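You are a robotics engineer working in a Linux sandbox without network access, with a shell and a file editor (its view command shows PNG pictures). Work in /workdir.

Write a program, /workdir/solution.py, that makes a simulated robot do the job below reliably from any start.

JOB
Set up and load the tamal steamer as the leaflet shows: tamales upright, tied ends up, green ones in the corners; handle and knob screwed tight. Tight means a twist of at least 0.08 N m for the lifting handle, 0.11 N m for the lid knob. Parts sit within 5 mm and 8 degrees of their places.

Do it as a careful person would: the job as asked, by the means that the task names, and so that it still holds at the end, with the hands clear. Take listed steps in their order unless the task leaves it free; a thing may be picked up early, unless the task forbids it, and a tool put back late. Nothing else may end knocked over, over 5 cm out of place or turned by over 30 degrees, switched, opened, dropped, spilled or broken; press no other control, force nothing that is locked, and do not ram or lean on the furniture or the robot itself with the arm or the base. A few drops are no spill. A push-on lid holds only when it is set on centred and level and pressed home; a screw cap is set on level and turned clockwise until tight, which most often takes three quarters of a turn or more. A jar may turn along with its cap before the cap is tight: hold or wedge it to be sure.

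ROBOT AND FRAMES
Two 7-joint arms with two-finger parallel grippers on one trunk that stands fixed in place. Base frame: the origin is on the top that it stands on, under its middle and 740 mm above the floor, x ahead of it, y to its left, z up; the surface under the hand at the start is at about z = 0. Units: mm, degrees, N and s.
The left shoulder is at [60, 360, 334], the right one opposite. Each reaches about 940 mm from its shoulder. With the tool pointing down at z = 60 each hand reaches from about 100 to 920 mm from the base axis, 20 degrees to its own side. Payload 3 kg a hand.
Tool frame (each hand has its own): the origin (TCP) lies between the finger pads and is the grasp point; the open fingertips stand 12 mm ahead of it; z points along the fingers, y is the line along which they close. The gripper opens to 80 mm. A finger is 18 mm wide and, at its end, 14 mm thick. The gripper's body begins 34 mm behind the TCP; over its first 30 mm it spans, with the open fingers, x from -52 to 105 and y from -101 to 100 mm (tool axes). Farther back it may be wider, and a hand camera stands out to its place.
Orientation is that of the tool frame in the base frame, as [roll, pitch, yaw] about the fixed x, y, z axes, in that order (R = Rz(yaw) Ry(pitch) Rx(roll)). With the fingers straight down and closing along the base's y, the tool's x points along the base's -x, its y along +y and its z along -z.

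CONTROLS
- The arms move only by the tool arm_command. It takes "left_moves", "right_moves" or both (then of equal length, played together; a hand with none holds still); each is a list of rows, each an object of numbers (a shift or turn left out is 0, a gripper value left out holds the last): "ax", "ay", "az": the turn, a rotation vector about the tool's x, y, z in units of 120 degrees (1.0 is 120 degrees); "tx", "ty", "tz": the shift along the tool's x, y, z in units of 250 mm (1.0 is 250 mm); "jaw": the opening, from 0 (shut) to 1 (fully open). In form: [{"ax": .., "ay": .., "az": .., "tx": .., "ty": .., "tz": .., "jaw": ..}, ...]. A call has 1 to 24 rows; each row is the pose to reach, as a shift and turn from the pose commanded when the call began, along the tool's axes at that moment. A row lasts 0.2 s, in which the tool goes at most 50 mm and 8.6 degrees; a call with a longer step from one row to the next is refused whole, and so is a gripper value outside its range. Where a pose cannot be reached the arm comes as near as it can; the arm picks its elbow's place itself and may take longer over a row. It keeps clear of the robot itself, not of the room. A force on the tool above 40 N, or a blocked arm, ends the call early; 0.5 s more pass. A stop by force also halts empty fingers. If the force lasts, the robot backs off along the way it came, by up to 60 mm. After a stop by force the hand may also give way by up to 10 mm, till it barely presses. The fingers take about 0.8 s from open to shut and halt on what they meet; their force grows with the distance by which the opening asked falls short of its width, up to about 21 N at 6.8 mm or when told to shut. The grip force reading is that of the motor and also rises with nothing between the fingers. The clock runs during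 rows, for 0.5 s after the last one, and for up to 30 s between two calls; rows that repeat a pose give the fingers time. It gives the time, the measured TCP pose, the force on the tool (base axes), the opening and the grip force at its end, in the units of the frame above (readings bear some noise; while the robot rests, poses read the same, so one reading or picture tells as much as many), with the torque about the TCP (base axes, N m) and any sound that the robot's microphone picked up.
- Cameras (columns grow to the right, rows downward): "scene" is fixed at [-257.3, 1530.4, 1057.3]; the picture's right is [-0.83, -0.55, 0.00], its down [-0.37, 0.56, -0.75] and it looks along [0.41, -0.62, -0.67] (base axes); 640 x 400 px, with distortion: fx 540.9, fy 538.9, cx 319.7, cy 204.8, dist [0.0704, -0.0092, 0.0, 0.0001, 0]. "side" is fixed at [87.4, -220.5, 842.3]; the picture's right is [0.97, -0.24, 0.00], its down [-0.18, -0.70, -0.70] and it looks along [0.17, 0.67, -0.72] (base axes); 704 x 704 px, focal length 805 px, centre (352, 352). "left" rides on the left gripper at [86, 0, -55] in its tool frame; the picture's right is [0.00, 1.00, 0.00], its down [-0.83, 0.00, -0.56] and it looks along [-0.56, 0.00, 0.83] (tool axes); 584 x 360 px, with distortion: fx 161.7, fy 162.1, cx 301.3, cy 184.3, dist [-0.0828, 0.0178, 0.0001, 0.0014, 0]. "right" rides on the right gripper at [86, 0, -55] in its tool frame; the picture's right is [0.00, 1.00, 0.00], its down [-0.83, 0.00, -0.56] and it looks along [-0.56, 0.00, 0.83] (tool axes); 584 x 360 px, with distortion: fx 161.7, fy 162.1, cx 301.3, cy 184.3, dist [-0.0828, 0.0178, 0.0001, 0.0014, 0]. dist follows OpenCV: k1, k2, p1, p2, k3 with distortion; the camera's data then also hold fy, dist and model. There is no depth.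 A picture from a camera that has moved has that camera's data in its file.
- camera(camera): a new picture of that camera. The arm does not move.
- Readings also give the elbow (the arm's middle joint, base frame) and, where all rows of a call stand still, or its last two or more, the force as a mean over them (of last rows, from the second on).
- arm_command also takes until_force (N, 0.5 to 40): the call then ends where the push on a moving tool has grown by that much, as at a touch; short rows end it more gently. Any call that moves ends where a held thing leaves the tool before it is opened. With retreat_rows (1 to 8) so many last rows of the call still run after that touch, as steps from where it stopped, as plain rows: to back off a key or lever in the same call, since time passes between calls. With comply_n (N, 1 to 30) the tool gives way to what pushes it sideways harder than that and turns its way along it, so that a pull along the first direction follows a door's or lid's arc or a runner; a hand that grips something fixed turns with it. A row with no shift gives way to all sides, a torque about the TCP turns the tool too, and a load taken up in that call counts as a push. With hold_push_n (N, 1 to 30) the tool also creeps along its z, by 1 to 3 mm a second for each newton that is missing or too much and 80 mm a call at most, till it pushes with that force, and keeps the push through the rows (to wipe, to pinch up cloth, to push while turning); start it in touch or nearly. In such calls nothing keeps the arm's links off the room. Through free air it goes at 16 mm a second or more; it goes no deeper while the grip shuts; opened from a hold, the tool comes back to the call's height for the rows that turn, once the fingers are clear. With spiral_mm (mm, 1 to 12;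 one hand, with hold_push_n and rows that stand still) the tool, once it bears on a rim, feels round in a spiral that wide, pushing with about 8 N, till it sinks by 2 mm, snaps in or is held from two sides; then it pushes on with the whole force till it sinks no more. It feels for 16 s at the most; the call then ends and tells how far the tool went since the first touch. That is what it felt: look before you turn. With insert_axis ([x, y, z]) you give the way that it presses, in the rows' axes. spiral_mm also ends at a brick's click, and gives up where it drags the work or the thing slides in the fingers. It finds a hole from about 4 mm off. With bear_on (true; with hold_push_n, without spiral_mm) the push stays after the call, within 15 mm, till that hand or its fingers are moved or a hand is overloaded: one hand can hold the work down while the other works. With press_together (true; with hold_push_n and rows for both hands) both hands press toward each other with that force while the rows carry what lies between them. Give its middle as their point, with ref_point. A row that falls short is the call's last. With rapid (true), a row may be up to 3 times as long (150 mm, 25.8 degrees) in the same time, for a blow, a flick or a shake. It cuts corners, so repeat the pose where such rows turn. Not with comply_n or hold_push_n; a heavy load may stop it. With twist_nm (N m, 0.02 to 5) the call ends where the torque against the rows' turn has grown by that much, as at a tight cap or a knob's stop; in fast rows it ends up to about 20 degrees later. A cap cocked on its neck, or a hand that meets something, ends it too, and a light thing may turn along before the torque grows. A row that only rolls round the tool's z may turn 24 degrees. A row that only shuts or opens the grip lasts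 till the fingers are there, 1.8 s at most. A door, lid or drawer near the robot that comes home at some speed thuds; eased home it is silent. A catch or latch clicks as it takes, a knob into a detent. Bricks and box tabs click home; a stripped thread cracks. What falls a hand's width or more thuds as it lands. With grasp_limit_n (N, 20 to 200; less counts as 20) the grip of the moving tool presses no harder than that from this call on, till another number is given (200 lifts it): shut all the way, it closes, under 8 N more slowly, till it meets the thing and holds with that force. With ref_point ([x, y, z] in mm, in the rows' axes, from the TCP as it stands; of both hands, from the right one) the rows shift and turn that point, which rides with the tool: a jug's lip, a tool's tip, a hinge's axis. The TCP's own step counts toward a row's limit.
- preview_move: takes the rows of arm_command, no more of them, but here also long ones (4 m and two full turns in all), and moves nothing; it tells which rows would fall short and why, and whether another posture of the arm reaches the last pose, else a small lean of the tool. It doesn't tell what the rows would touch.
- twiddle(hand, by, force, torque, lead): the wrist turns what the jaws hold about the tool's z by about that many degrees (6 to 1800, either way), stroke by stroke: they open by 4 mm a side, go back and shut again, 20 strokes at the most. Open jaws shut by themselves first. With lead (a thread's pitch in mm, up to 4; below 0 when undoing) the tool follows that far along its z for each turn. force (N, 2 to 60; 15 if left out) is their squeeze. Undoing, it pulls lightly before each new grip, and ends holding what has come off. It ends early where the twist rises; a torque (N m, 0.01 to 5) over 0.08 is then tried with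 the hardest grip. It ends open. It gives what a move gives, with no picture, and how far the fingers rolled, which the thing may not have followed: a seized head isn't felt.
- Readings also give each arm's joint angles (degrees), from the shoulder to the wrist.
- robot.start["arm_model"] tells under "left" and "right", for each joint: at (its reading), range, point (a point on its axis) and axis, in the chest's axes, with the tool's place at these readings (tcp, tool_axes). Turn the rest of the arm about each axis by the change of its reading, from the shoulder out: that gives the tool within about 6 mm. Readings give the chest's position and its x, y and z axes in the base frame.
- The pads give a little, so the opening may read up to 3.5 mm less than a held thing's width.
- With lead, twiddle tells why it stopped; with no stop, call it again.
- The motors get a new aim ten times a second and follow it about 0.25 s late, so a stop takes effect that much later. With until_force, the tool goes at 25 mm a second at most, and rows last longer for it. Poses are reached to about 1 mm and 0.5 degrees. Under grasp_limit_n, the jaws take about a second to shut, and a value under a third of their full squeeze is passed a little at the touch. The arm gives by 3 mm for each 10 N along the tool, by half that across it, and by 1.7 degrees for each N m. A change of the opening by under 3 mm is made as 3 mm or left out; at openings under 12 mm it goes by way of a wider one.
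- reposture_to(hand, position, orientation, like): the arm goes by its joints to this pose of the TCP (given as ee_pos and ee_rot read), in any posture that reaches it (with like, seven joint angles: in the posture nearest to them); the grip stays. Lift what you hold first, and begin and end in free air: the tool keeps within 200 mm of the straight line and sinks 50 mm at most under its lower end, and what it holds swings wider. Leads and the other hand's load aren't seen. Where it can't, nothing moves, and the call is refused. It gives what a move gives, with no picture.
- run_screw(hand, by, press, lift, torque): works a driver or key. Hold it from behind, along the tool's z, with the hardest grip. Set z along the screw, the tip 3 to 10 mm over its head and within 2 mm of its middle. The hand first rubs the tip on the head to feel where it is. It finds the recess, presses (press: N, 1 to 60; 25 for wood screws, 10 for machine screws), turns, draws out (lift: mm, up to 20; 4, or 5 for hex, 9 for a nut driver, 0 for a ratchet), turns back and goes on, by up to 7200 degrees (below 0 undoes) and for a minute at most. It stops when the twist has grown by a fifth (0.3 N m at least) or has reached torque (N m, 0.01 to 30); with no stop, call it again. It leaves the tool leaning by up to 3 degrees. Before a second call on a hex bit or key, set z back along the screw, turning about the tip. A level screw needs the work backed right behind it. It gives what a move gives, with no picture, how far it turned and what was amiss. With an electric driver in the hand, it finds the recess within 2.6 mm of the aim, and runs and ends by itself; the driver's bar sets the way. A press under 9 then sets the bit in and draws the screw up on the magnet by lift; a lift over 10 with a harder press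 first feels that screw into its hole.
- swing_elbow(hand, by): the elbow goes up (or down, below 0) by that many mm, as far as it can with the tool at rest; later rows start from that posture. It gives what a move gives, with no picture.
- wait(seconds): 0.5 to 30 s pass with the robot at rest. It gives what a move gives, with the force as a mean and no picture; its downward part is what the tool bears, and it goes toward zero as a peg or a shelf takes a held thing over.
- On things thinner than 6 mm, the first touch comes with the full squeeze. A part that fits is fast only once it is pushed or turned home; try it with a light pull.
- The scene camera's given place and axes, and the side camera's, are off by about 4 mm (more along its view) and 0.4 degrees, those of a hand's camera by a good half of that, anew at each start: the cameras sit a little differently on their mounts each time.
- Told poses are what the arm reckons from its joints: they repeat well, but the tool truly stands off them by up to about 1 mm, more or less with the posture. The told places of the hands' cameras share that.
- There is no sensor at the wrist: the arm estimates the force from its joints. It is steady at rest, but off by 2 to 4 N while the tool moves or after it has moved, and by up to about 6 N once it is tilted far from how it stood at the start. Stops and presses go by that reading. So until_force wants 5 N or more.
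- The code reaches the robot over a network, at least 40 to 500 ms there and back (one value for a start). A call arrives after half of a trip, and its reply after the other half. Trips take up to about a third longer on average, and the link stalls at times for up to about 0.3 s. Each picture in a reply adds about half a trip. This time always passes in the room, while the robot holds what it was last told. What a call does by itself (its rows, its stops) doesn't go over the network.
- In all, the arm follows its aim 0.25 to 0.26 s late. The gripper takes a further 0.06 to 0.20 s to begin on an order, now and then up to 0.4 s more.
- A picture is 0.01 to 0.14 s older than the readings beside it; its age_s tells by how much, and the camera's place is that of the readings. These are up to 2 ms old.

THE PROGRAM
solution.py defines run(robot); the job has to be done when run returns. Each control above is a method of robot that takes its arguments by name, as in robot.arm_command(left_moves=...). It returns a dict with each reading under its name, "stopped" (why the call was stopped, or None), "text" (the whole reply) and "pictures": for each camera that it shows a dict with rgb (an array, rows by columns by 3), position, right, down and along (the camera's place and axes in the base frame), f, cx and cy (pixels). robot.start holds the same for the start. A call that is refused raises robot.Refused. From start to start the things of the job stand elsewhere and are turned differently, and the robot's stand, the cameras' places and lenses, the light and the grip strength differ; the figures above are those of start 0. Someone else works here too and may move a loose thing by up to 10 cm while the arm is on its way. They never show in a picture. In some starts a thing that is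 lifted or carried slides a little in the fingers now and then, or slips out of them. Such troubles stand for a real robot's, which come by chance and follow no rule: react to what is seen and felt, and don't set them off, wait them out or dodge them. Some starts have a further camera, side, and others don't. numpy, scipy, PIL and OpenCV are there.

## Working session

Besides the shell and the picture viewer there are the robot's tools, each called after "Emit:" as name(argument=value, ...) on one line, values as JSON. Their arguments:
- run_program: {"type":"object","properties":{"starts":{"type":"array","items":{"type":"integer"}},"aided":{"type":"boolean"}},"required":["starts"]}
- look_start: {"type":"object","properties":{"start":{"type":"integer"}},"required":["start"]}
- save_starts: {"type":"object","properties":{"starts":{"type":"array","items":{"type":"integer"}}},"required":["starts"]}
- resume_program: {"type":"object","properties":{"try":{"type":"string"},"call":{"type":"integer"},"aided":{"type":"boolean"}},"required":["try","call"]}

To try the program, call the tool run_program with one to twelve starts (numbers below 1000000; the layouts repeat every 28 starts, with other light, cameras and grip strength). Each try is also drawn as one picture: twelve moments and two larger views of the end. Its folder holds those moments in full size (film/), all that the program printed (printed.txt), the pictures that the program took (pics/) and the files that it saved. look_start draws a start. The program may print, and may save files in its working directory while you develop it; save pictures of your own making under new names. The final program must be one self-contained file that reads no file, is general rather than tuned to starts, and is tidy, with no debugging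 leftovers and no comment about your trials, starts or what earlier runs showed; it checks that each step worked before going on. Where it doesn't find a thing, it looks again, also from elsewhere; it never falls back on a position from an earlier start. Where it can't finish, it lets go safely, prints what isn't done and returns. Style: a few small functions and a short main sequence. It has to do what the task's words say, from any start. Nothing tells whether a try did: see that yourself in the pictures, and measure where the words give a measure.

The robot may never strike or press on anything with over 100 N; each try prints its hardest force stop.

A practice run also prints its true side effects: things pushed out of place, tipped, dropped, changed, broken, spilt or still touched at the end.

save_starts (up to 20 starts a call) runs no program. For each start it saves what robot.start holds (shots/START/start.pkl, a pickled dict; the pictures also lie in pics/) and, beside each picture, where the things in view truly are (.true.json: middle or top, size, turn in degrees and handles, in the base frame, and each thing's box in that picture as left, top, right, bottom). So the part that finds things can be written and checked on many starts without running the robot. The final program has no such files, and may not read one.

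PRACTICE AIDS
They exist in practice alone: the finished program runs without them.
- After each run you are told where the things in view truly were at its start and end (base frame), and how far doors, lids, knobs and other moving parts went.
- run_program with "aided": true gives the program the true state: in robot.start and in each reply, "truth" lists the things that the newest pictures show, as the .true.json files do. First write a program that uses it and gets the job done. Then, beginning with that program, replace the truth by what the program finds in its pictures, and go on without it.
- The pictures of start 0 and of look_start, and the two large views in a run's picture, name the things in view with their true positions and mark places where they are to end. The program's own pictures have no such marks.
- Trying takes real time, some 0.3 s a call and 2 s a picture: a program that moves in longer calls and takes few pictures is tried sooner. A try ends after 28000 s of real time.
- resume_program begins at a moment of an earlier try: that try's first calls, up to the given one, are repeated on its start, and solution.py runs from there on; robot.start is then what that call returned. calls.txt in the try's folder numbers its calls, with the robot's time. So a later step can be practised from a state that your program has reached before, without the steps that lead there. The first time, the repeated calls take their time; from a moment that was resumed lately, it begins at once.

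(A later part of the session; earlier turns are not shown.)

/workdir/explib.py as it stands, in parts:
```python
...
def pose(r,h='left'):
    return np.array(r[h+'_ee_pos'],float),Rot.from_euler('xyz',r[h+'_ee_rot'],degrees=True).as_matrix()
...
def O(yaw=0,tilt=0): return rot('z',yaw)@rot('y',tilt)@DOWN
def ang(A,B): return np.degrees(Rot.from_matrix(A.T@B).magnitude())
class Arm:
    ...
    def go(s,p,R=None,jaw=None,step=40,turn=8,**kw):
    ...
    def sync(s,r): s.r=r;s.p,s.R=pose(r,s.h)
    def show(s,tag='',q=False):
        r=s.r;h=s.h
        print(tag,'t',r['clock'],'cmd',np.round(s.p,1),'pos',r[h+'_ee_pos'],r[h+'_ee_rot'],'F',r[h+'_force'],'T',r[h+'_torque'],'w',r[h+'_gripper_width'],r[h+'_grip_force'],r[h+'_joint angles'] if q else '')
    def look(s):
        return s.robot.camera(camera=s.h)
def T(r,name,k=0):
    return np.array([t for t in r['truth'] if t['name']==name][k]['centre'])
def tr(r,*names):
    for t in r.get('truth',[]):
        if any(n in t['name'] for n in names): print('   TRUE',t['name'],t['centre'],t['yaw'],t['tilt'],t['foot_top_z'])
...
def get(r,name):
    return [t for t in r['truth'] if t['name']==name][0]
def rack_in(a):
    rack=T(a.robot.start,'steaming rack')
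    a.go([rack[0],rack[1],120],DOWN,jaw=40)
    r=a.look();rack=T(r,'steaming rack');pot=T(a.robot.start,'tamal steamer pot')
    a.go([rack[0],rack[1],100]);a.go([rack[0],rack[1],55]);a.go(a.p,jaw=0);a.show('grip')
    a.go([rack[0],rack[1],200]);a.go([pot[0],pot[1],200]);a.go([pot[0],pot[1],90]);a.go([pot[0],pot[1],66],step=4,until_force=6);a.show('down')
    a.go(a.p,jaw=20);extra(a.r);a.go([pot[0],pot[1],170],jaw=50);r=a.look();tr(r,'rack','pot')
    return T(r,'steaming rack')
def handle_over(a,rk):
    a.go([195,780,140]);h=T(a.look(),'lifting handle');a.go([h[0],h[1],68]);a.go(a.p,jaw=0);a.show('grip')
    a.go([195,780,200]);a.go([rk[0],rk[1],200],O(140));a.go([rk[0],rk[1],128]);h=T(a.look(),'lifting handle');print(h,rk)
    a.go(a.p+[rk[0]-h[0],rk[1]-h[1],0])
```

```bash
cd /workdir; cat $(ls -d runs/* | tail -1)/printed.txt | head -45| cut -c1-200
```

```text
grip t 5.6 cmd [238. 915.  55.] pos [237.7, 914.8, 55.1] [-180.0, 0.0, 179.9] F [-1.2, -0.1, 1.3] T [0.0, -0.19, 0.15] w 5.1 28.1 
down t 12.9 cmd [369. 575.  66.] pos [368.3, 575.0, 66.6] [-180.0, 0.0, 179.9] F [-0.8, 0.0, -1.2] T [-0.04, -0.16, 0.12] w 5.1 27.8 
   TEXT ["left joints allow a turn about the tool's z of: [220.0, -200.0]"] ["left joints allow a turn about the tool's z of"]
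   TRUE tamal steamer pot [369.0, 575.0, 49.0] -92.0 0 [0.0, 98.0]
   TRUE steaming rack [368.0, 575.0, 29.0] -103.0 0 [4.0, 54.0]
grip t 21.2 cmd [195. 780.  68.] pos [195.0, 779.7, 68.2] [-180.0, 0.0, 179.9] F [-0.3, -0.2, 1.1] T [0.1, -0.16, 0.21] w 23.4 27.3 
[367. 576.  99.] [368. 575.  29.]
free air
[0.14, 0.04, 0.12, 0.0, 0.18, 0.1, 0.1, 0.04, 0.14, 0.08]
[0.09, 0.08, 0.08, 0.09, 0.09]
[0.0, 0.05, 0.15, 0.09, 0.09, 0.09, 0.13, 0.09, 0.09, 0.09]
STOP stopped in row 17 (left hand): the force on the tool changed by as much as was asked; the 
touch t 64.1 cmd [368.8 573.9 113.2] pos [368.8, 573.9, 113.2] [179.8, 0.2, -40.2] F [-0.1, -0.3, 2.4] T [0.06, -0.21, 0.22] w 23.0 28.1 
30 [369.7, 574.1, 113.4] 6.3 Tz 0.12 h 20.0 [369.0, 575.0, 84.0] rack -104.0 pot -92.0 []
60 [369.6, 574.1, 113.3] 12.2 Tz 0.02 h -10.0 [369.0, 575.0, 84.0] rack -105.0 pot -92.0 []
90 [369.3, 573.9, 113.2] 7.0 Tz 0.22 h -40.0 [370.0, 575.0, 84.0] rack -105.0 pot -92.0 []
120 [369.3, 574.1, 113.1] 7.9 Tz 0.16 h -70.0 [370.0, 575.0, 84.0] rack -106.0 pot -92.0 []
150 [369.6, 574.2, 113.1] 8.5 Tz 0.16 h -100.0 [370.0, 574.0, 84.0] rack -106.0 pot -92.0 []
180 [369.7, 574.2, 113.0] 10.9 Tz -0.06 h -130.0 [370.0, 574.0, 84.0] rack -107.0 pot -92.0 []
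210 [369.6, 574.1, 112.9] 9.9 Tz 0.12 h -160.0 [369.0, 574.0, 84.0] rack -107.0 pot -92.0 []
240 [369.4, 574.1, 112.4] 8.6 Tz 0.08 h 170.0 [369.0, 574.0, 83.0] rack -107.0 pot -92.0 []
270 [369.6, 573.8, 112.4] 7.4 Tz 0.09 h 140.0 [369.0, 574.0, 83.0] rack -107.0 pot -92.0 []
300 [369.5, 574.0, 110.8] 6.3 Tz 0.16 h 110.0 [369.0, 574.0, 83.0] rack -108.0 pot -92.0 []
330 [369.5, 574.0, 110.7] 8.2 Tz 0.15 h 80.0 [369.0, 574.0, 83.0] rack -108.0 pot -92.0 []
360 [369.5, 573.9, 110.6] 7.6 Tz 0.15 h 50.0 [369.0, 574.0, 83.0] rack -108.0 pot -92.0 []
390 [369.6, 574.2, 110.5] 9.0 Tz 0.17 h 20.0 [369.0, 575.0, 83.0] rack -108.0 pot -92.0 []
420 [369.8, 574.2, 110.4] 10.4 Tz 0.06 h -10.0 [370.0, 575.0, 83.0] rack -108.0 pot -92.0 []
450 [369.5, 574.3, 110.3] 8.9 Tz 0.12 h -40.0 [369.0, 575.0, 83.0] rack -108.0 pot -92.0 []
480 [369.3, 574.2, 110.3] 6.1 Tz 0.1 h -70.0 [369.0, 575.0, 83.0] rack -108.0 pot -92.0 []
510 [369.6, 574.1, 110.2] 8.4 Tz 0.14 h -100.0 [369.0, 575.0, 83.0] rack -109.0 pot -92.0 []
540 [369.3, 574.0, 110.1] 7.1 Tz 0.07 h -130.0 [369.0, 574.0, 83.0] rack -109.0 pot -92.0 []
570 [368.7, 574.0, 106.8] 6.4 Tz 0.15 h -160.0 [369.0, 574.0, 83.0] rack -109.0 pot -92.0 []
600 [369.1, 574.2, 106.8] 8.4 Tz 0.17 h 170.0 [369.0, 574.0, 82.0] rack -109.0 pot -92.0 []
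630 [369.4, 574.1, 106.7] 9.8 Tz 0.09 h 140.0 [369.0, 574.0, 82.0] rack -109.0 pot -92.0 []
660 [369.1, 574.1, 106.6] 9.4 Tz 0.17 h 110.0 [368.0, 574.0, 82.0] rack -109.0 pot -92.0 []
690 [369.3, 574.0, 106.6] 7.7 Tz 0.12 h 80.0 [369.0, 574.0, 82.0] rack -109.0 pot -92.0 []
720 [369.3, 574.1, 106.5] 5.9 Tz 0.13 h 50.0 [369.0, 575.0, 82.0] rack -109.0 pot -92.0 []
750 [369.4, 574.3, 106.4] 9.0 Tz 0.09 h 20.0 [369.0, 575.0, 82.0] rack -109.0 pot -92.0 []
780 [369.1, 574.0, 106.3] 5.0 Tz -0.05 h -10.0 [369.0, 575.0, 82.0] rack -109.0 pot -92.0 []
810 [369.4, 574.0, 106.0] 7.9 Tz 0.18 h -40.0 [369.0, 575.0, 82.0] rack -109.0 pot -92.0 []
840 [368.7, 573.8, 103.2] 7.7 Tz 0.16 h -70.0 [369.0, 574.0, 82.0] rack -109.0 pot -92.0 []
870 [368.9, 573.9, 103.1] 9.4 Tz 0.07 h -100.0 [369.0, 574.0, 82.0] rack -109.0 pot -92.0 []
900 [369.4, 574.3, 102.9] 7.7 Tz 0.03 h -130.0 [369.0, 574.0, 82.0] rack -109.0 pot -92.0 []
930 [369.6, 574.3, 102.8] 8.3 Tz 0.03 h -160.0 [369.0, 575.0, 82.0] rack -109.0 pot -92.0 []
960 [369.3, 574.2, 102.7] 8.7 Tz 0.07 h 170.0 [369.0, 575.0, 81.0] rack -110.0 pot -92.0 []
```

```bash
cd /workdir; cat >> explib.py <<'EOF'
def notes(r): return [l for l in r['text'].split('\n') if not l.startswith(('left','right','chest','clock'))]
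def settle(a,p,R,n=3):
    for k in range(n):
        mp,mR=pose(a.r,a.h)
        e=np.array(p)-mp
        if np.linalg.norm(e)<0.25 and ang(mR,R)<0.15: break
        a.go(a.p+e,R@mR.T@a.R)
def screw(a,xy,z,width,press=10,y0=140):
    robot=a.robot;tot=0
    for stroke in range(7):
        r=robot.arm_command(left_moves=[dict(az=15*(i+1)/120) for i in range(18)],hold_push_n=press,twist_nm=0.15);a.sync(r)
        a.show('stroke');print(notes(r))
        if r['stopped']:
            o=[]
            for k in range(6):
                r=robot.arm_command(left_moves=[dict(az=2/120),dict(az=4/120)],hold_push_n=press);o.append((r['left_torque'][2],r['left_force'][2]))
            print('nudges',o)
            if np.mean([x[0] for x in o])>0.25: break
        r=robot.arm_command(left_moves=[dict(tz=-3/250)]);r=robot.arm_command(left_moves=[dict(jaw=(width+10)/80)]);a.sync(r)
        a.go([xy[0],xy[1],z],O(5));a.go(a.p,O(y0));a.go(a.p,jaw=0)
    r=robot.arm_command(left_moves=[dict(tz=-3/250)]);r=robot.arm_command(left_moves=[dict(jaw=(width+10)/80)]);a.sync(r)
    a.go([xy[0],xy[1],z+60],O(0))
EOF
cat explib.py > solution.py; cat >> solution.py <<'EOF'
def run(robot):
    a=Arm(robot)
    rk=rack_in(a);handle_over(a,rk)
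    a.go([a.p[0],a.p[1],105],step=1,until_force=6);a.show('touch')
    screw(a,rk,112,24)
    tr(a.look(),'rack','handle','pot')
    print('fine')
    for p,yw in [((340,600,200),0),((300,560,170),90),((350,700,150),0),((360,570,160),-90)]:
        a.go(p,O(yw))
        for k in range(4):
            mp,mR=pose(a.r);c=a.look()['pictures']['left']
            print(np.round(mp-p,2),np.round(np.degrees(Rot.from_matrix(mR@O(yw).T).as_rotvec()),2),np.round(mR.T@(c['position']-mp),2),np.round(mR.T@c['along'],4),np.round(O(yw).T@(c['position']-p),2))
            a.go(a.p+np.array(p)-mp,O(yw)@mR.T@a.R)
EOF
```

```text
(no output)
```

Emit:
run_program(starts=[9], aided=true)

```text
start 9: the program ran to its end; ended at 153 s after 111 calls; force stops 0; side effects: none; picture: runs/008_start9/film.png
truly, at the start (base frame, mm): tamal steamer pot middle [369.0, 575.0, 49.0], turned -92.0 degrees; steaming rack middle [238.0, 915.0, 25.0], turned -103.0 degrees; silver divider middle [340.0, 734.0, 33.0], turned 0.0 degrees; red divider middle [340.0, 802.0, 33.0], turned 0.0 degrees; silver divider middle [340.0, 700.0, 33.0], turned 0.0 degrees; red divider middle [340.0, 768.0, 33.0], turned 0.0 degrees; banana-leaf tamal middle [361.0, 372.0, 28.0], turned -103.0 degrees; banana-leaf tamal middle [350.0, 307.0, 28.0], turned -98.0 degrees; banana-leaf tamal middle [338.0, 236.0, 28.0], turned -101.0 degrees; banana-leaf tamal middle [327.0, 171.0, 28.0], turned -96.0 degrees; corn-husk tamal middle [229.0, 400.0, 28.0], turned -97.0 degrees; corn-husk tamal middle [216.0, 326.0, 28.0], turned -102.0 degrees; corn-husk tamal middle [205.0, 260.0, 28.0], turned -99.0 degrees; corn-husk tamal middle [193.0, 187.0, 28.0], turned -104.0 degrees; domed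 steamer lid middle [473.0, 976.0, 34.0], turned -92.0 degrees; lifting handle middle [195.0, 780.0, 39.0], turned -90.0 degrees
truly, at the end (base frame, mm): tamal steamer pot middle [369.0, 575.0, 49.0], turned -92.0 degrees; steaming rack middle [369.0, 576.0, 29.0], turned -112.0 degrees; silver divider middle [340.0, 734.0, 33.0], turned 0.0 degrees; red divider middle [340.0, 802.0, 33.0], turned 0.0 degrees; silver divider middle [340.0, 700.0, 33.0], turned 0.0 degrees; red divider middle [340.0, 768.0, 33.0], turned 0.0 degrees; banana-leaf tamal middle [361.0, 372.0, 28.0], turned -103.0 degrees; banana-leaf tamal middle [350.0, 307.0, 28.0], turned -98.0 degrees; banana-leaf tamal middle [338.0, 236.0, 28.0], turned -101.0 degrees; banana-leaf tamal middle [327.0, 171.0, 28.0], turned -96.0 degrees; corn-husk tamal middle [229.0, 400.0, 28.0], turned -97.0 degrees; corn-husk tamal middle [216.0, 326.0, 28.0], turned -102.0 degrees; corn-husk tamal middle [205.0, 260.0, 28.0], turned -99.0 degrees; corn-husk tamal middle [193.0, 187.0, 28.0], turned -104.0 degrees; domed steamer lid middle [473.0, 976.0, 34.0], turned -92.0 degrees; lifting handle middle [369.0, 576.0, 81.0], turned 42.0 degrees
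(0.04, 9.5), (0.07, 9.3), (0.11, 9.8), (0.21, 9.3), (0.13, 7.0)]
stroke t 101.8 cmd [368.6 575.4 110.7] pos [368.6, 575.4, 110.7] [179.9, -0.3, 50.0] F [2.2, 1.9, 9.7] T [-0.21, -0.08, 0.08] w 23.0 27.3 
[]
stroke t 117.2 cmd [369.2 576.  110.2] pos [369.2, 576.0, 110.2] [179.8, -0.1, 168.3] F [-0.4, -0.7, 1.7] T [0.1, -0.12, 0.18] w 23.0 28.4 
['stopped in row 12 (left hand): the torque grew by the amount asked; the commanded pose is now the measured one']
nudges [(0.34, 11.5), (0.2, 11.8), (0.22, 7.7), (0.31, 11.8), (0.31, 11.4), (0.37, 10.2)]
   TRUE tamal steamer pot [369.0, 575.0, 49.0] -92.0 0 [0.0, 98.0]
   TRUE steaming rack [369.0, 576.0, 29.0] -112.0 0 [4.0, 54.0]
   TRUE lifting handle [369.0, 576.0, 81.0] 42.0 0 [44.0, 118.0]
fine
[-0.4  0.3  0.4] [-0.3  0.1  0.3] [ 85.99   0.26 -54.45] [-5.621e-01  6.000e-04  8.271e-01] [ 86.3   0.4 -55. ]
[ 0.8 -0.1  0.4] [ 0.2 -0.  -0.2] [ 86.2    0.59 -54.3 ] [-5.625e-01  8.000e-04  8.268e-01] [ 85.4   0.6 -54.7]
[-0.2  0.1  0.4] [ 0.2 -0.  -0.1] [ 86.2    0.74 -54.5 ] [-5.624e-01 -3.000e-04  8.269e-01] [ 86.4   0.8 -54.9]
[-0.2 -0.1 -0.8] [-0.3  0.1  0.4] [ 86.09   0.82 -54.45] [-5.612e-01 -2.000e-04  8.277e-01] [ 86.2   0.4 -53.8]
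[ 0.4 -0.2  0.8] [0.1 0.1 0.2] [ 84.8    0.69 -54.45] [-0.5611  0.0018  0.8277] [ 85.1  -0.1 -55.1]
[ 0.4 -0.1  0.5] [-0.   0.2  0.1] [ 85.     0.74 -54.7 ] [-0.5624  0.      0.8268] [ 85.1  -0.  -55.2]
[-0.7  0.3 -0.4] [-0.   0.1  0.1] [ 85.1    0.34 -54.4 ] [-0.5621  0.0017  0.8271] [ 84.8   0.8 -54. ]
[-0.1  0.1 -0.4] [-0.1 -0.2 -0.2] [ 85.1    0.51 -54.65] [-5.622e-01  5.000e-04  8.271e-01] [ 84.9   1.1 -54.4]
[-0.8  0.5 -0.1] [-0.3  0.4  0.1] [ 86.18   0.66 -54.4 ] [-5.624e-01  8.000e-04  8.269e-01] [ 86.6   1.3 -54.9]
[ 0.1 -0.2  0.3] [ 0.1 -0.3  0.3] [ 86.01   0.85 -54.25] [-5.622e-01 -4.000e-04  8.270e-01] [ 86.2   0.1 -54.1]
[ 0.1 -0.2  0.3] [ 0.3  0.1 -0.2] [ 86.1    0.68 -54.25] [-5.613e-01 -7.000e-04  8.275e-01] [ 85.9   0.5 -54.7]
[ 0.1 -0.1  0.2] [-0.4 -0.2 -0.2] [ 86.21   0.62 -54.31] [-5.614e-01  1.000e-04  8.275e-01] [ 86.3   1.2 -54.2]
[ 0.1 -0.5  0.6] [0.2 0.2 0. ] [ 86.29  -0.69 -54.4 ] [-5.635e-01  6.000e-04  8.261e-01] [ 85.6  -0.4 -55.3]
[0.5 0.5 0.4] [-0.4 -0.   0.1] [ 86.22  -0.35 -54.5 ] [-0.5615 -0.001   0.8275] [ 87.1   0.  -54.3]
[-0.5  0.1 -0.1] [ 0.2 -0.2  0.1] [ 86.49  -0.36 -54.6 ] [-5.630e-01 -4.000e-04  8.264e-01] [ 86.4  -1.2 -54.8]
[-0.6  0.  -0.2] [ 0.1 -0.1  0.1] [ 86.4   -0.45 -54.65] [-5.617e-01  6.000e-04  8.272e-01] [ 86.3  -1.3 -54.6]
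```

```bash
cd /workdir; cat $(ls -d runs/* | tail -1)/printed.txt | head -22| cut -c1-200; grep camera $(ls -d runs/* | tail -1)/calls.txt | head -6
```

```text
grip t 5.6 cmd [238. 915.  55.] pos [238.1, 914.8, 54.6] [-180.0, 0.0, 179.9] F [-1.4, 0.0, 1.5] T [0.05, -0.27, 0.1] w 5.1 28.1 
down t 12.8 cmd [369. 575.  66.] pos [368.4, 574.6, 66.0] [-180.0, 0.0, 179.9] F [-1.2, 1.6, -1.4] T [-0.12, -0.15, 0.19] w 5.1 28.1 
   TEXT ["left joints allow a turn about the tool's z of: [220.0, -200.0]"] ["left joints allow a turn about the tool's z of"]
   TRUE tamal steamer pot [369.0, 575.0, 49.0] -92.0 0 [0.0, 98.0]
   TRUE steaming rack [368.0, 575.0, 29.0] -103.0 0 [4.0, 54.0]
grip t 21.0 cmd [195. 780.  68.] pos [194.6, 779.6, 68.1] [-180.0, 0.0, 179.9] F [1.2, 0.8, 1.8] T [-0.1, 0.02, 0.16] w 23.0 28.4 
[366. 576.  99.] [368. 575.  29.]
STOP stopped in row 17 (left hand): the force on the tool changed by as much as was asked; the 
touch t 32.7 cmd [370.  573.8 113.4] pos [370.0, 573.8, 113.4] [-179.9, -0.2, -39.9] F [-1.3, 0.4, 1.8] T [0.12, -0.38, 0.14] w 23.0 27.9 
stroke t 37.0 cmd [370.8 574.1 112.6] pos [370.8, 574.1, 112.6] [-180.0, 0.0, 49.7] F [0.0, -0.4, 9.0] T [-0.04, -0.2, 0.14] w 23.0 28.2 
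[]
stroke t 52.2 cmd [367.9 576.3 110.3] pos [367.9, 576.3, 110.3] [179.9, 0.0, 50.2] F [-2.0, 0.9, 9.4] T [0.06, 0.05, 0.17] w 23.4 28.2 
[]
stroke t 64.3 cmd [368.3 575.4 112.2] pos [368.3, 575.4, 112.2] [-180.0, 0.2, -57.4] F [-1.6, 1.1, 2.0] T [-0.15, -0.26, 0.05] w 23.0 28.2 
['stopped in row 3 (left hand): the torque grew by the amount asked; the commanded pose is now the measured one']
nudges [(0.11, 9.8), (0.1, 8.6), (0.09, 12.4), (0.1, 13.1), (0.2, 9.2), (0.12, 10.5)]
stroke t 81.9 cmd [368.  576.  111.8] pos [368.0, 576.0, 111.8] [179.8, 0.1, -85.6] F [-1.5, -0.2, 1.8] T [0.09, -0.29, 0.14] w 22.7 28.0 
['stopped in row 5 (left hand): the torque grew by the amount asked; the commanded pose is now the measured one']
nudges [(0.09, 9.3), (0.04, 9.5), (0.07, 9.3), (0.11, 9.8), (0.21, 9.3), (0.13, 7.0)]
stroke t 101.8 cmd [368.6 575.4 110.7] pos [368.6, 575.4, 110.7] [179.9, -0.3, 50.0] F [2.2, 1.9, 9.7] T [-0.21, -0.08, 0.08] w 23.0 27.3 
[]
stroke t 117.2 cmd [369.2 576.  110.2] pos [369.2, 576.0, 110.2] [179.8, -0.1, 168.3] F [-0.4, -0.7, 1.7] T [0.1, -0.12, 0.18] w 23.0 28.4 
2 2.3 s camera
12 15.1 s camera
14 18.0 s camera
20 27.9 s camera
75 126.8 s camera
77 128.0 s camera
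```

```bash
cd /workdir; cat explib.py > solution.py; cat >> solution.py <<'EOF'
def run(robot):
    a=Arm(robot)
    pot=np.array([369,575.]);py=-92
    def pick(y):
        a.go([340,y,160],O(0),jaw=20);a.look();a.go([340,y,80]);a.go([340,y,66],step=3,until_force=6);a.go(a.p,jaw=0);a.show('grip');a.go([340,y,190]);a.show('up')
    def tryit(yaw,side,offs):
        R=O(yaw);u=-R[:2,0];v=R[:2,1]
        for du,dv,dy in offs:
            c=pot+v*(side*23.5+dv)+u*du
            a.go([c[0],c[1],190],O(yaw+dy));a.go([c[0],c[1],145]);
            if (du,dv,dy)==offs[0]: tr(a.look(),'pot')
            a.go([c[0],c[1],85],step=3,until_force=5)
            mp,_=pose(a.r);e=mp[:2]-pot
            print('off',du,dv,dy,'-> z',mp[2],'u',round(e@u,1),'v',round(e@v-side*23.5,1),a.r['left_force'],a.r['left_torque'])
            if (du,dv,dy)!=offs[-1]: a.go([a.p[0],a.p[1],150],step=10)
        a.go(a.p,jaw=9);a.go(a.p+[0,0,90]);tr(a.look(),'divider','pot')
    pick(700);tryit(py+180,1,[(0,0,0),(0,1.5,0),(0,-1.5,0),(0,3,0),(0,-3,0),(1.5,0,0),(-1.5,0,0),(3,0,0),(-3,0,0),(0,0,1.5),(0,0,-1.5),(0,0,0.01)])
    pick(734);tryit(py+180,-1,[(0,0,0)])
    pick(768);tryit(py+90,1,[(0,0,0),(0,1,0),(0,-1,0),(0,2,0),(0,-2,0),(1,0,0),(-1,0,0),(2,0,0),(-2,0,0),(0,0,2),(0,0,0.01)])
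    pick(802);tryit(py+90,-1,[(0,0,0)])
    a.go([pot[0]+50,pot[1],135],O(0),jaw=80);a.look()
EOF
```

```text
(no output)
```

Emit:
resume_program(try="008_start9", call=74, aided=true)

```text
start 9: the program ran to its end; ended at 330 s after 138 calls; force stops 1, the hardest at 40 N; side effects: none; picture: runs/009_start9/film.png
truly, at the start (base frame, mm): tamal steamer pot middle [369.0, 575.0, 49.0], turned -92.0 degrees; steaming rack middle [238.0, 915.0, 25.0], turned -103.0 degrees; silver divider middle [340.0, 734.0, 33.0], turned 0.0 degrees; red divider middle [340.0, 802.0, 33.0], turned 0.0 degrees; silver divider middle [340.0, 700.0, 33.0], turned 0.0 degrees; red divider middle [340.0, 768.0, 33.0], turned 0.0 degrees; banana-leaf tamal middle [361.0, 372.0, 28.0], turned -103.0 degrees; banana-leaf tamal middle [350.0, 307.0, 28.0], turned -98.0 degrees; banana-leaf tamal middle [338.0, 236.0, 28.0], turned -101.0 degrees; banana-leaf tamal middle [327.0, 171.0, 28.0], turned -96.0 degrees; corn-husk tamal middle [229.0, 400.0, 28.0], turned -97.0 degrees; corn-husk tamal middle [216.0, 326.0, 28.0], turned -102.0 degrees; corn-husk tamal middle [205.0, 260.0, 28.0], turned -99.0 degrees; corn-husk tamal middle [193.0, 187.0, 28.0], turned -104.0 degrees; domed steamer lid middle [473.0, 976.0, 34.0], turned -92.0 degrees; lifting handle middle [195.0, 780.0, 39.0], turned -90.0 degrees
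truly, at the end (base frame, mm): tamal steamer pot middle [372.0, 574.0, 49.0], turned -92.0 degrees; steaming rack middle [385.0, 571.0, 29.0], turned -109.0 degrees; silver divider middle [408.0, 535.0, 74.0], turned 68.0 degrees; red divider middle [364.0, 558.0, 75.0], turned -2.0 degrees; silver divider middle [340.0, 700.0, 33.0], turned 0.0 degrees; red divider middle [370.0, 603.0, 46.0], turned 0.0 degrees; banana-leaf tamal middle [361.0, 372.0, 28.0], turned -103.0 degrees; banana-leaf tamal middle [350.0, 307.0, 28.0], turned -98.0 degrees; banana-leaf tamal middle [338.0, 236.0, 28.0], turned -101.0 degrees; banana-leaf tamal middle [327.0, 171.0, 28.0], turned -96.0 degrees; corn-husk tamal middle [229.0, 400.0, 28.0], turned -97.0 degrees; corn-husk tamal middle [216.0, 326.0, 28.0], turned -102.0 degrees; corn-husk tamal middle [205.0, 260.0, 28.0], turned -99.0 degrees; corn-husk tamal middle [193.0, 187.0, 28.0], turned -104.0 degrees; domed steamer lid middle [473.0, 976.0, 34.0], turned -92.0 degrees; lifting handle middle [385.0, 571.0, 81.0], turned 44.0 degrees
] [-0.17, -0.08, 0.18]
STOP stopped in row 10 (left hand): the force on the tool changed by as much as was asked; the 
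off 0 2 0 -> z 121.8 u 0.3 v 2.1 [-2.5, -0.2, 1.7] [0.11, -0.39, 0.24]
STOP stopped in row 7 (left hand): the force on the tool changed by as much as was asked; the c
off 0 -2 0 -> z 129.6 u -0.0 v -3.0 [0.9, 0.8, 0.8] [0.01, -0.2, 0.1]
STOP stopped in row 7 (left hand): the force on the tool changed by as much as was asked; the c
off 1 0 0 -> z 127.9 u 1.0 v 0.3 [-0.6, -0.2, 1.0] [0.14, -0.25, 0.2]
STOP stopped in row 10 (left hand): the force on the tool changed by as much as was asked; the 
off -1 0 0 -> z 121.5 u -0.7 v 0.6 [-0.5, 0.5, 1.6] [-0.01, -0.19, 0.2]
STOP stopped in row 7 (left hand): the force on the tool changed by as much as was asked; the c
off 2 0 0 -> z 128.5 u 1.7 v -0.5 [-1.6, 0.7, 1.6] [-0.02, -0.25, 0.22]
STOP stopped in row 10 (left hand): the force on the tool changed by as much as was asked; the 
off -2 0 0 -> z 121.3 u -1.2 v -0.1 [-0.4, 0.1, 1.2] [0.11, -0.19, 0.12]
STOP stopped in row 10 (left hand): the force on the tool changed by as much as was asked; the 
off 0 0 2 -> z 121.1 u -0.6 v -0.1 [0.1, 0.0, 0.9] [0.02, -0.09, 0.08]
STOP stopped in row 10 (left hand): the force on the tool changed by as much as was asked; the 
off 0 0 0.01 -> z 121.2 u -0.0 v 0.7 [-1.5, 0.6, 0.3] [-0.04, -0.18, 0.27]
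   TRUE tamal steamer pot [372.0, 574.0, 49.0] -92.0 0 [0.0, 98.0]
   TRUE silver divider [408.0, 535.0, 74.0] 68.0 74 [24.0, 124.0]
   TRUE red divider [340.0, 802.0, 33.0] 0.0 0 [6.0, 60.0]
   TRUE silver divider [340.0, 700.0, 33.0] 0.0 0 [6.0, 60.0]
   TRUE red divider [370.0, 603.0, 46.0] 0.0 110 [12.0, 79.0]
grip t 319.4 cmd [340. 802.  66.] pos [341.3, 802.1, 65.9] [179.7, -0.3, 179.6] F [0.3, 1.7, 1.6] T [-0.12, -0.35, 0.21] w 2.6 27.7 
up t 320.8 cmd [340. 802. 190.] pos [341.7, 801.7, 191.0] [-180.0, -0.2, 179.5] F [0.8, 1.8, 0.1] T [-0.01, -0.07, -0.09] w 2.6 28.5 
   TRUE tamal steamer pot [372.0, 574.0, 49.0] -92.0 0 [0.0, 98.0]
STOP stopped in row 7 (left hand): the force on the tool changed by as much as was asked; the c
off 0 0 0 -> z 130.6 u 0.5 v 0.0 [0.0, 1.1, 2.2] [0.04, -0.18, 0.17]
   TRUE tamal steamer pot [372.0, 574.0, 49.0] -92.0 0 [0.0, 98.0]
   TRUE silver divider [408.0, 535.0, 74.0] 68.0 74 [24.0, 124.0]
   TRUE red divider [364.0, 558.0, 75.0] -2.0 24 [21.0, 130.0]
   TRUE silver divider [340.0, 700.0, 33.0] 0.0 0 [6.0, 60.0]
   TRUE red divider [370.0, 603.0, 46.0] 0.0 110 [12.0, 79.0]
```

```bash
cd /workdir; cat $(ls -d runs/* | tail -1)/printed.txt | grep -v STOP | head -50| cut -c1-170
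```

```text
grip t 132.4 cmd [341.5 700.8  77. ] pos [341.2, 699.6, 76.7] [-180.0, 0.0, 179.4] F [-0.3, 0.2, 0.1] T [0.11, -0.09, 0.12] w 0.0 22.0 
up t 133.8 cmd [340. 700. 190.] pos [340.1, 698.6, 189.5] [179.9, 0.1, 179.5] F [-0.5, -0.1, 0.6] T [-0.02, -0.24, 0.02] w 0.0 22.3 
   TRUE tamal steamer pot [369.0, 575.0, 49.0] -92.0 0 [0.0, 98.0]
off 0 0 0 -> z 128.4 u -1.4 v 0.4 [0.5, -0.1, 1.1] [0.04, -0.08, 0.29]
off 0 1.5 0 -> z 109.6 u 0.5 v 2.1 [-0.6, 0.1, -0.2] [0.1, -0.17, 0.2]
off 0 -1.5 0 -> z 129.7 u 0.7 v -1.4 [-1.2, -1.4, 2.7] [0.19, -0.31, 0.09]
off 0 3 0 -> z 107.1 u -0.1 v 2.9 [-1.5, -1.3, 0.2] [0.17, -0.21, 0.09]
off 0 -3 0 -> z 129.8 u -0.5 v -3.4 [-0.3, 0.2, 1.7] [-0.08, -0.17, 0.05]
off 1.5 0 0 -> z 107.7 u 2.1 v 0.7 [0.5, 1.2, 2.4] [-0.1, -0.14, 0.13]
off -1.5 0 0 -> z 106.1 u -1.9 v -0.6 [1.1, 0.2, 0.7] [-0.05, -0.12, -0.04]
off 3 0 0 -> z 86.1 u 3.3 v 0.1 [-1.8, -0.7, -0.1] [0.28, -0.25, 0.16]
off -3 0 0 -> z 85.4 u -2.8 v -0.1 [-0.8, 1.4, 0.8] [-0.11, -0.2, 0.13]
off 0 0 1.5 -> z 85.5 u -0.3 v -0.1 [1.0, 0.4, 1.1] [0.02, -0.01, 0.3]
off 0 0 -1.5 -> z 85.2 u 0.1 v 0.4 [-1.0, -0.2, 0.5] [0.04, -0.31, 0.22]
off 0 0 0.01 -> z 85.3 u 0.3 v 0.1 [-0.1, -1.0, 2.0] [0.02, -0.21, 0.31]
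   TRUE tamal steamer pot [372.0, 575.0, 49.0] -92.0 0 [0.0, 98.0]
   TRUE silver divider [340.0, 734.0, 33.0] 0.0 0 [6.0, 60.0]
   TRUE red divider [340.0, 802.0, 33.0] 0.0 0 [6.0, 60.0]
   TRUE silver divider [340.0, 700.0, 33.0] 0.0 0 [6.0, 60.0]
   TRUE red divider [340.0, 768.0, 33.0] 0.0 0 [6.0, 60.0]
grip t 231.5 cmd [340. 734.  66.] pos [340.6, 734.0, 66.5] [179.9, 0.2, 179.6] F [-0.9, 0.3, 1.0] T [0.13, -0.18, 0.28] w 2.2 28.1 
up t 232.9 cmd [340. 734. 190.] pos [340.1, 733.8, 191.4] [179.9, 0.2, 179.6] F [-0.5, 0.3, -1.6] T [-0.03, -0.31, 0.02] w 2.2 27.9 
   TRUE tamal steamer pot [372.0, 575.0, 49.0] -92.0 0 [0.0, 98.0]
off 0 0 0 -> z 178.4 u -0.2 v -1.4 [-0.3, -0.4, 2.1] [0.09, -0.21, 0.15]
   TRUE tamal steamer pot [372.0, 575.0, 49.0] -92.0 0 [0.0, 98.0]
   TRUE silver divider [393.0, 574.0, 145.0] 88.0 0 [118.0, 172.0]
   TRUE red divider [340.0, 802.0, 33.0] 0.0 0 [6.0, 60.0]
   TRUE silver divider [340.0, 700.0, 33.0] 0.0 0 [6.0, 60.0]
   TRUE red divider [340.0, 768.0, 33.0] 0.0 0 [6.0, 60.0]
grip t 247.3 cmd [340. 768.  66.] pos [339.8, 768.3, 65.6] [179.9, 0.2, -180.0] F [0.2, -0.2, 1.3] T [0.07, -0.16, 0.27] w 2.6 28.1 
up t 248.7 cmd [340. 768. 190.] pos [339.5, 768.3, 189.2] [-180.0, 0.1, -180.0] F [1.0, 0.9, -1.6] T [0.07, 0.04, 0.03] w 2.6 28.0 
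   TRUE tamal steamer pot [372.0, 575.0, 49.0] -92.0 0 [0.0, 98.0]
off 0 0 0 -> z 127.6 u -0.6 v -0.1 [0.5, -1.1, -0.9] [0.07, -0.03, 0.02]
off 0 1 0 -> z 121.8 u -0.3 v 0.9 [-0.6, 1.2, 1.5] [-0.1, -0.21, 0.12]
off 0 -1 0 -> z 127.6 u 0.1 v -0.1 [0.5, 1.3, -0.5] [-0.17, -0.08, 0.18]
off 0 2 0 -> z 121.8 u 0.3 v 2.1 [-2.5, -0.2, 1.7] [0.11, -0.39, 0.24]
off 0 -2 0 -> z 129.6 u -0.0 v -3.0 [0.9, 0.8, 0.8] [0.01, -0.2, 0.1]
off 1 0 0 -> z 127.9 u 1.0 v 0.3 [-0.6, -0.2, 1.0] [0.14, -0.25, 0.2]
off -1 0 0 -> z 121.5 u -0.7 v 0.6 [-0.5, 0.5, 1.6] [-0.01, -0.19, 0.2]
off 2 0 0 -> z 128.5 u 1.7 v -0.5 [-1.6, 0.7, 1.6] [-0.02, -0.25, 0.22]
off -2 0 0 -> z 121.3 u -1.2 v -0.1 [-0.4, 0.1, 1.2] [0.11, -0.19, 0.12]
off 0 0 2 -> z 121.1 u -0.6 v -0.1 [0.1, 0.0, 0.9] [0.02, -0.09, 0.08]
off 0 0 0.01 -> z 121.2 u -0.0 v 0.7 [-1.5, 0.6, 0.3] [-0.04, -0.18, 0.27]
   TRUE tamal steamer pot [372.0, 574.0, 49.0] -92.0 0 [0.0, 98.0]
   TRUE silver divider [408.0, 535.0, 74.0] 68.0 74 [24.0, 124.0]
   TRUE red divider [340.0, 802.0, 33.0] 0.0 0 [6.0, 60.0]
   TRUE silver divider [340.0, 700.0, 33.0] 0.0 0 [6.0, 60.0]
   TRUE red divider [370.0, 603.0, 46.0] 0.0 110 [12.0, 79.0]
grip t 319.4 cmd [340. 802.  66.] pos [341.3, 802.1, 65.9] [179.7, -0.3, 179.6] F [0.3, 1.7, 1.6] T [-0.12, -0.35, 0.21] w 2.6 27.7 
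up t 320.8 cmd [340. 802. 190.] pos [341.7, 801.7, 191.0] [-180.0, -0.2, 179.5] F [0.8, 1.8, 0.1] T [-0.01, -0.07, -0.09] w 2.6 28.5 
```

```bash
cd /workdir; head -3 runs/009_start9/printed.txt | cut -c1-200; cat explib.py > solution.py; cat >> solution.py <<'EOF'
def run(robot):
    a=Arm(robot)
    U=36
    def pick(y):
        a.go([340-U,y,160],O(0),jaw=20);a.go([340-U,y,90]);a.show('pre');a.go([340-U,y,66],step=3,until_force=10);a.show('dn');a.go(a.p,jaw=0);a.show('grip');a.go([340-U,y,190]);a.show('up')
        assert a.r['left_gripper_width']>1
    def held(r):
        t=min([t for t in r['truth'] if 'divider' in t['name']],key=lambda t:np.linalg.norm(np.array(t['centre'])-a.p))
        return t
    def tryit(yaw,side,offs):
        R=O(yaw);u=-R[:2,0];v=R[:2,1];pot=np.array([369,575.])
        for k,(du,dv,dy) in enumerate(offs):
            Rr=O(yaw+dy);c=pot+v*(side*23.5+dv)+u*du+Rr[:2,0]*U
            a.go([c[0],c[1],190],Rr);a.go([c[0],c[1],148])
            if k==0: r=a.look();t=held(r);print('held',t['centre'],t['tilt'],t['foot_top_z'],pose(a.r)[0])
            a.go([c[0],c[1],85],step=3,until_force=6)
            mp,_=pose(a.r);e=mp[:2]-pot-Rr[:2,0]*U
            r=a.look();t=held(r);pt=get(r,'tamal steamer pot');pot=np.array(pt['centre'][:2])
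            print('off',du,dv,dy,'-> z',mp[2],'u',round(e@u,1),'v',round(e@v-side*23.5,1),a.r['left_force'],t['centre'],t['yaw'],t['tilt'],t['foot_top_z'],pot,pt['yaw'])
            if k<len(offs)-1: a.go([a.p[0],a.p[1],150],step=10)
        a.go(a.p,jaw=9);a.go(a.p+[0,0,90]);tr(a.look(),'divider','pot','rack')
    py=-92
    pick(700);tryit(py+180,1,[(0,0,0),(0,1.2,0),(0,-1.2,0),(1.2,0,0),(-1.2,0,0),(0,0,0.01)])
    pick(734);tryit(py+180,-1,[(0,0,0)])
    pick(768);tryit(py+90,1,[(0,0,0),(0,1,0),(0,-1,0),(1,0,0),(-1,0,0),(0,0,0.01)])
    pick(802);tryit(py+90,-1,[(0,0,0)])
    a.go([419,575,135],O(0),jaw=80);a.look()
EOF
```

```text
STOP stopped in row 4 (left hand): the force on the tool changed by as much as was asked; the c
grip t 132.4 cmd [341.5 700.8  77. ] pos [341.2, 699.6, 76.7] [-180.0, 0.0, 179.4] F [-0.3, 0.2, 0.1] T [0.11, -0.09, 0.12] w 0.0 22.0 
up t 133.8 cmd [340. 700. 190.] pos [340.1, 698.6, 189.5] [179.9, 0.1, 179.5] F [-0.5, -0.1, 0.6] T [-0.02, -0.24, 0.02] w 0.0 22.3 
```

Emit:
resume_program(try="008_start9", call=74, aided=true)

```text
start 9: the program ran to its end; ended at 306 s after 118 calls; force stops 0; side effects: none; picture: runs/010_start9/film.png
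truly, at the start (base frame, mm): tamal steamer pot middle [369.0, 575.0, 49.0], turned -92.0 degrees; steaming rack middle [238.0, 915.0, 25.0], turned -103.0 degrees; silver divider middle [340.0, 734.0, 33.0], turned 0.0 degrees; red divider middle [340.0, 802.0, 33.0], turned 0.0 degrees; silver divider middle [340.0, 700.0, 33.0], turned 0.0 degrees; red divider middle [340.0, 768.0, 33.0], turned 0.0 degrees; banana-leaf tamal middle [361.0, 372.0, 28.0], turned -103.0 degrees; banana-leaf tamal middle [350.0, 307.0, 28.0], turned -98.0 degrees; banana-leaf tamal middle [338.0, 236.0, 28.0], turned -101.0 degrees; banana-leaf tamal middle [327.0, 171.0, 28.0], turned -96.0 degrees; corn-husk tamal middle [229.0, 400.0, 28.0], turned -97.0 degrees; corn-husk tamal middle [216.0, 326.0, 28.0], turned -102.0 degrees; corn-husk tamal middle [205.0, 260.0, 28.0], turned -99.0 degrees; corn-husk tamal middle [193.0, 187.0, 28.0], turned -104.0 degrees; domed steamer lid middle [473.0, 976.0, 34.0], turned -92.0 degrees; lifting handle middle [195.0, 780.0, 39.0], turned -90.0 degrees
truly, at the end (base frame, mm): tamal steamer pot middle [369.0, 575.0, 49.0], turned -92.0 degrees; steaming rack middle [369.0, 576.0, 29.0], turned -112.0 degrees; silver divider middle [392.0, 575.0, 51.0], turned 88.0 degrees; red divider middle [367.0, 552.0, 51.0], turned -2.0 degrees; silver divider middle [345.0, 576.0, 51.0], turned 88.0 degrees; red divider middle [369.0, 599.0, 51.0], turned -2.0 degrees; banana-leaf tamal middle [361.0, 372.0, 28.0], turned -103.0 degrees; banana-leaf tamal middle [350.0, 307.0, 28.0], turned -98.0 degrees; banana-leaf tamal middle [338.0, 236.0, 28.0], turned -101.0 degrees; banana-leaf tamal middle [327.0, 171.0, 28.0], turned -96.0 degrees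; corn-husk tamal middle [229.0, 400.0, 28.0], turned -97.0 degrees; corn-husk tamal middle [216.0, 326.0, 28.0], turned -102.0 degrees; corn-husk tamal middle [205.0, 260.0, 28.0], turned -99.0 degrees; corn-husk tamal middle [193.0, 187.0, 28.0], turned -104.0 degrees; domed steamer lid middle [473.0, 976.0, 34.0], turned -92.0 degrees; lifting handle middle [369.0, 576.0, 81.0], turned 42.0 degrees
6] F [-0.3, 0.6, 1.4] T [-0.1, -0.1, 0.11] w 20.2 0.0 
grip t 224.9 cmd [304. 768.  66.] pos [305.0, 768.7, 67.3] [180.0, -0.2, 179.6] F [-0.2, 0.5, 1.6] T [-0.09, -0.08, 0.11] w 2.2 28.0 
up t 226.3 cmd [304. 768. 190.] pos [305.3, 768.2, 191.9] [179.8, -0.2, 179.6] F [0.5, -1.0, -0.9] T [0.25, 0.01, 0.02] w 2.2 28.0 
held [370.0, 599.0, 114.0] 0 [87.0, 141.0] [334.6 599.9 148.6]
off 0 0 0 -> z 85.8 u 0.5 v -0.0 [-0.1, 0.4, 0.0] [345.0, 576.0, 51.0] 88.0 0 [24.0, 78.0] [369. 575.] -92.0
off 0 1 0 -> z 85.5 u 0.0 v 1.1 [-0.7, -1.5, 0.7] [345.0, 577.0, 51.0] 88.0 0 [24.0, 78.0] [369. 575.] -92.0
off 0 -1 0 -> z 85.4 u 0.1 v -0.8 [1.0, -0.7, 0.2] [345.0, 576.0, 51.0] 88.0 0 [24.0, 78.0] [369. 575.] -92.0
off 1 0 0 -> z 85.8 u 1.1 v 0.3 [0.9, 0.1, 0.2] [345.0, 576.0, 51.0] 88.0 0 [24.0, 78.0] [369. 575.] -92.0
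off -1 0 0 -> z 85.7 u -0.7 v 0.4 [3.1, 0.1, 1.6] [345.0, 576.0, 51.0] 88.0 0 [24.0, 78.0] [369. 575.] -92.0
off 0 0 0.01 -> z 85.6 u -0.1 v 0.3 [-0.4, -1.9, 1.2] [345.0, 577.0, 51.0] 88.0 0 [24.0, 78.0] [369. 575.] -92.0
   TRUE tamal steamer pot [369.0, 575.0, 49.0] -92.0 0 [0.0, 98.0]
   TRUE steaming rack [369.0, 576.0, 29.0] -112.0 0 [4.0, 54.0]
   TRUE silver divider [392.0, 575.0, 51.0] 88.0 0 [24.0, 78.0]
   TRUE red divider [340.0, 802.0, 33.0] 0.0 0 [6.0, 60.0]
   TRUE silver divider [345.0, 577.0, 51.0] 88.0 0 [24.0, 78.0]
   TRUE red divider [369.0, 599.0, 51.0] -2.0 0 [24.0, 78.0]
pre t 288.4 cmd [304. 802.  90.] pos [305.8, 802.1, 91.6] [179.8, -0.1, 179.5] F [0.1, 0.2, 0.1] T [0.12, -0.26, 0.01] w 20.2 0.0 
dn t 290.8 cmd [304. 802.  66.] pos [305.7, 802.9, 67.2] [179.8, -0.1, 179.5] F [-0.1, 1.1, 0.5] T [0.06, -0.18, 0.33] w 20.2 0.0 
grip t 291.8 cmd [304. 802.  66.] pos [305.8, 802.8, 67.2] [179.8, -0.1, 179.5] F [0.0, 0.8, 0.7] T [0.05, -0.17, 0.35] w 2.2 27.8 
up t 293.4 cmd [304. 802. 190.] pos [305.5, 802.0, 191.4] [179.8, -0.1, 179.5] F [-0.7, -1.2, -1.9] T [0.12, -0.15, 0.25] w 2.2 28.3 
held [367.0, 552.0, 114.0] 0 [87.0, 141.0] [332.6 552.6 148.2]
off 0 0 0 -> z 85.5 u -0.4 v 0.0 [0.2, 0.8, 0.5] [345.0, 576.0, 51.0] 88.0 0 [24.0, 78.0] [369. 575.] -92.0
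   TRUE tamal steamer pot [369.0, 575.0, 49.0] -92.0 0 [0.0, 98.0]
   TRUE steaming rack [369.0, 576.0, 29.0] -112.0 0 [4.0, 54.0]
   TRUE silver divider [392.0, 575.0, 51.0] 88.0 0 [24.0, 78.0]
   TRUE red divider [367.0, 552.0, 51.0] -2.0 0 [24.0, 78.0]
   TRUE silver divider [345.0, 576.0, 51.0] 88.0 0 [24.0, 78.0]
   TRUE red divider [369.0, 599.0, 51.0] -2.0 0 [24.0, 78.0]
```

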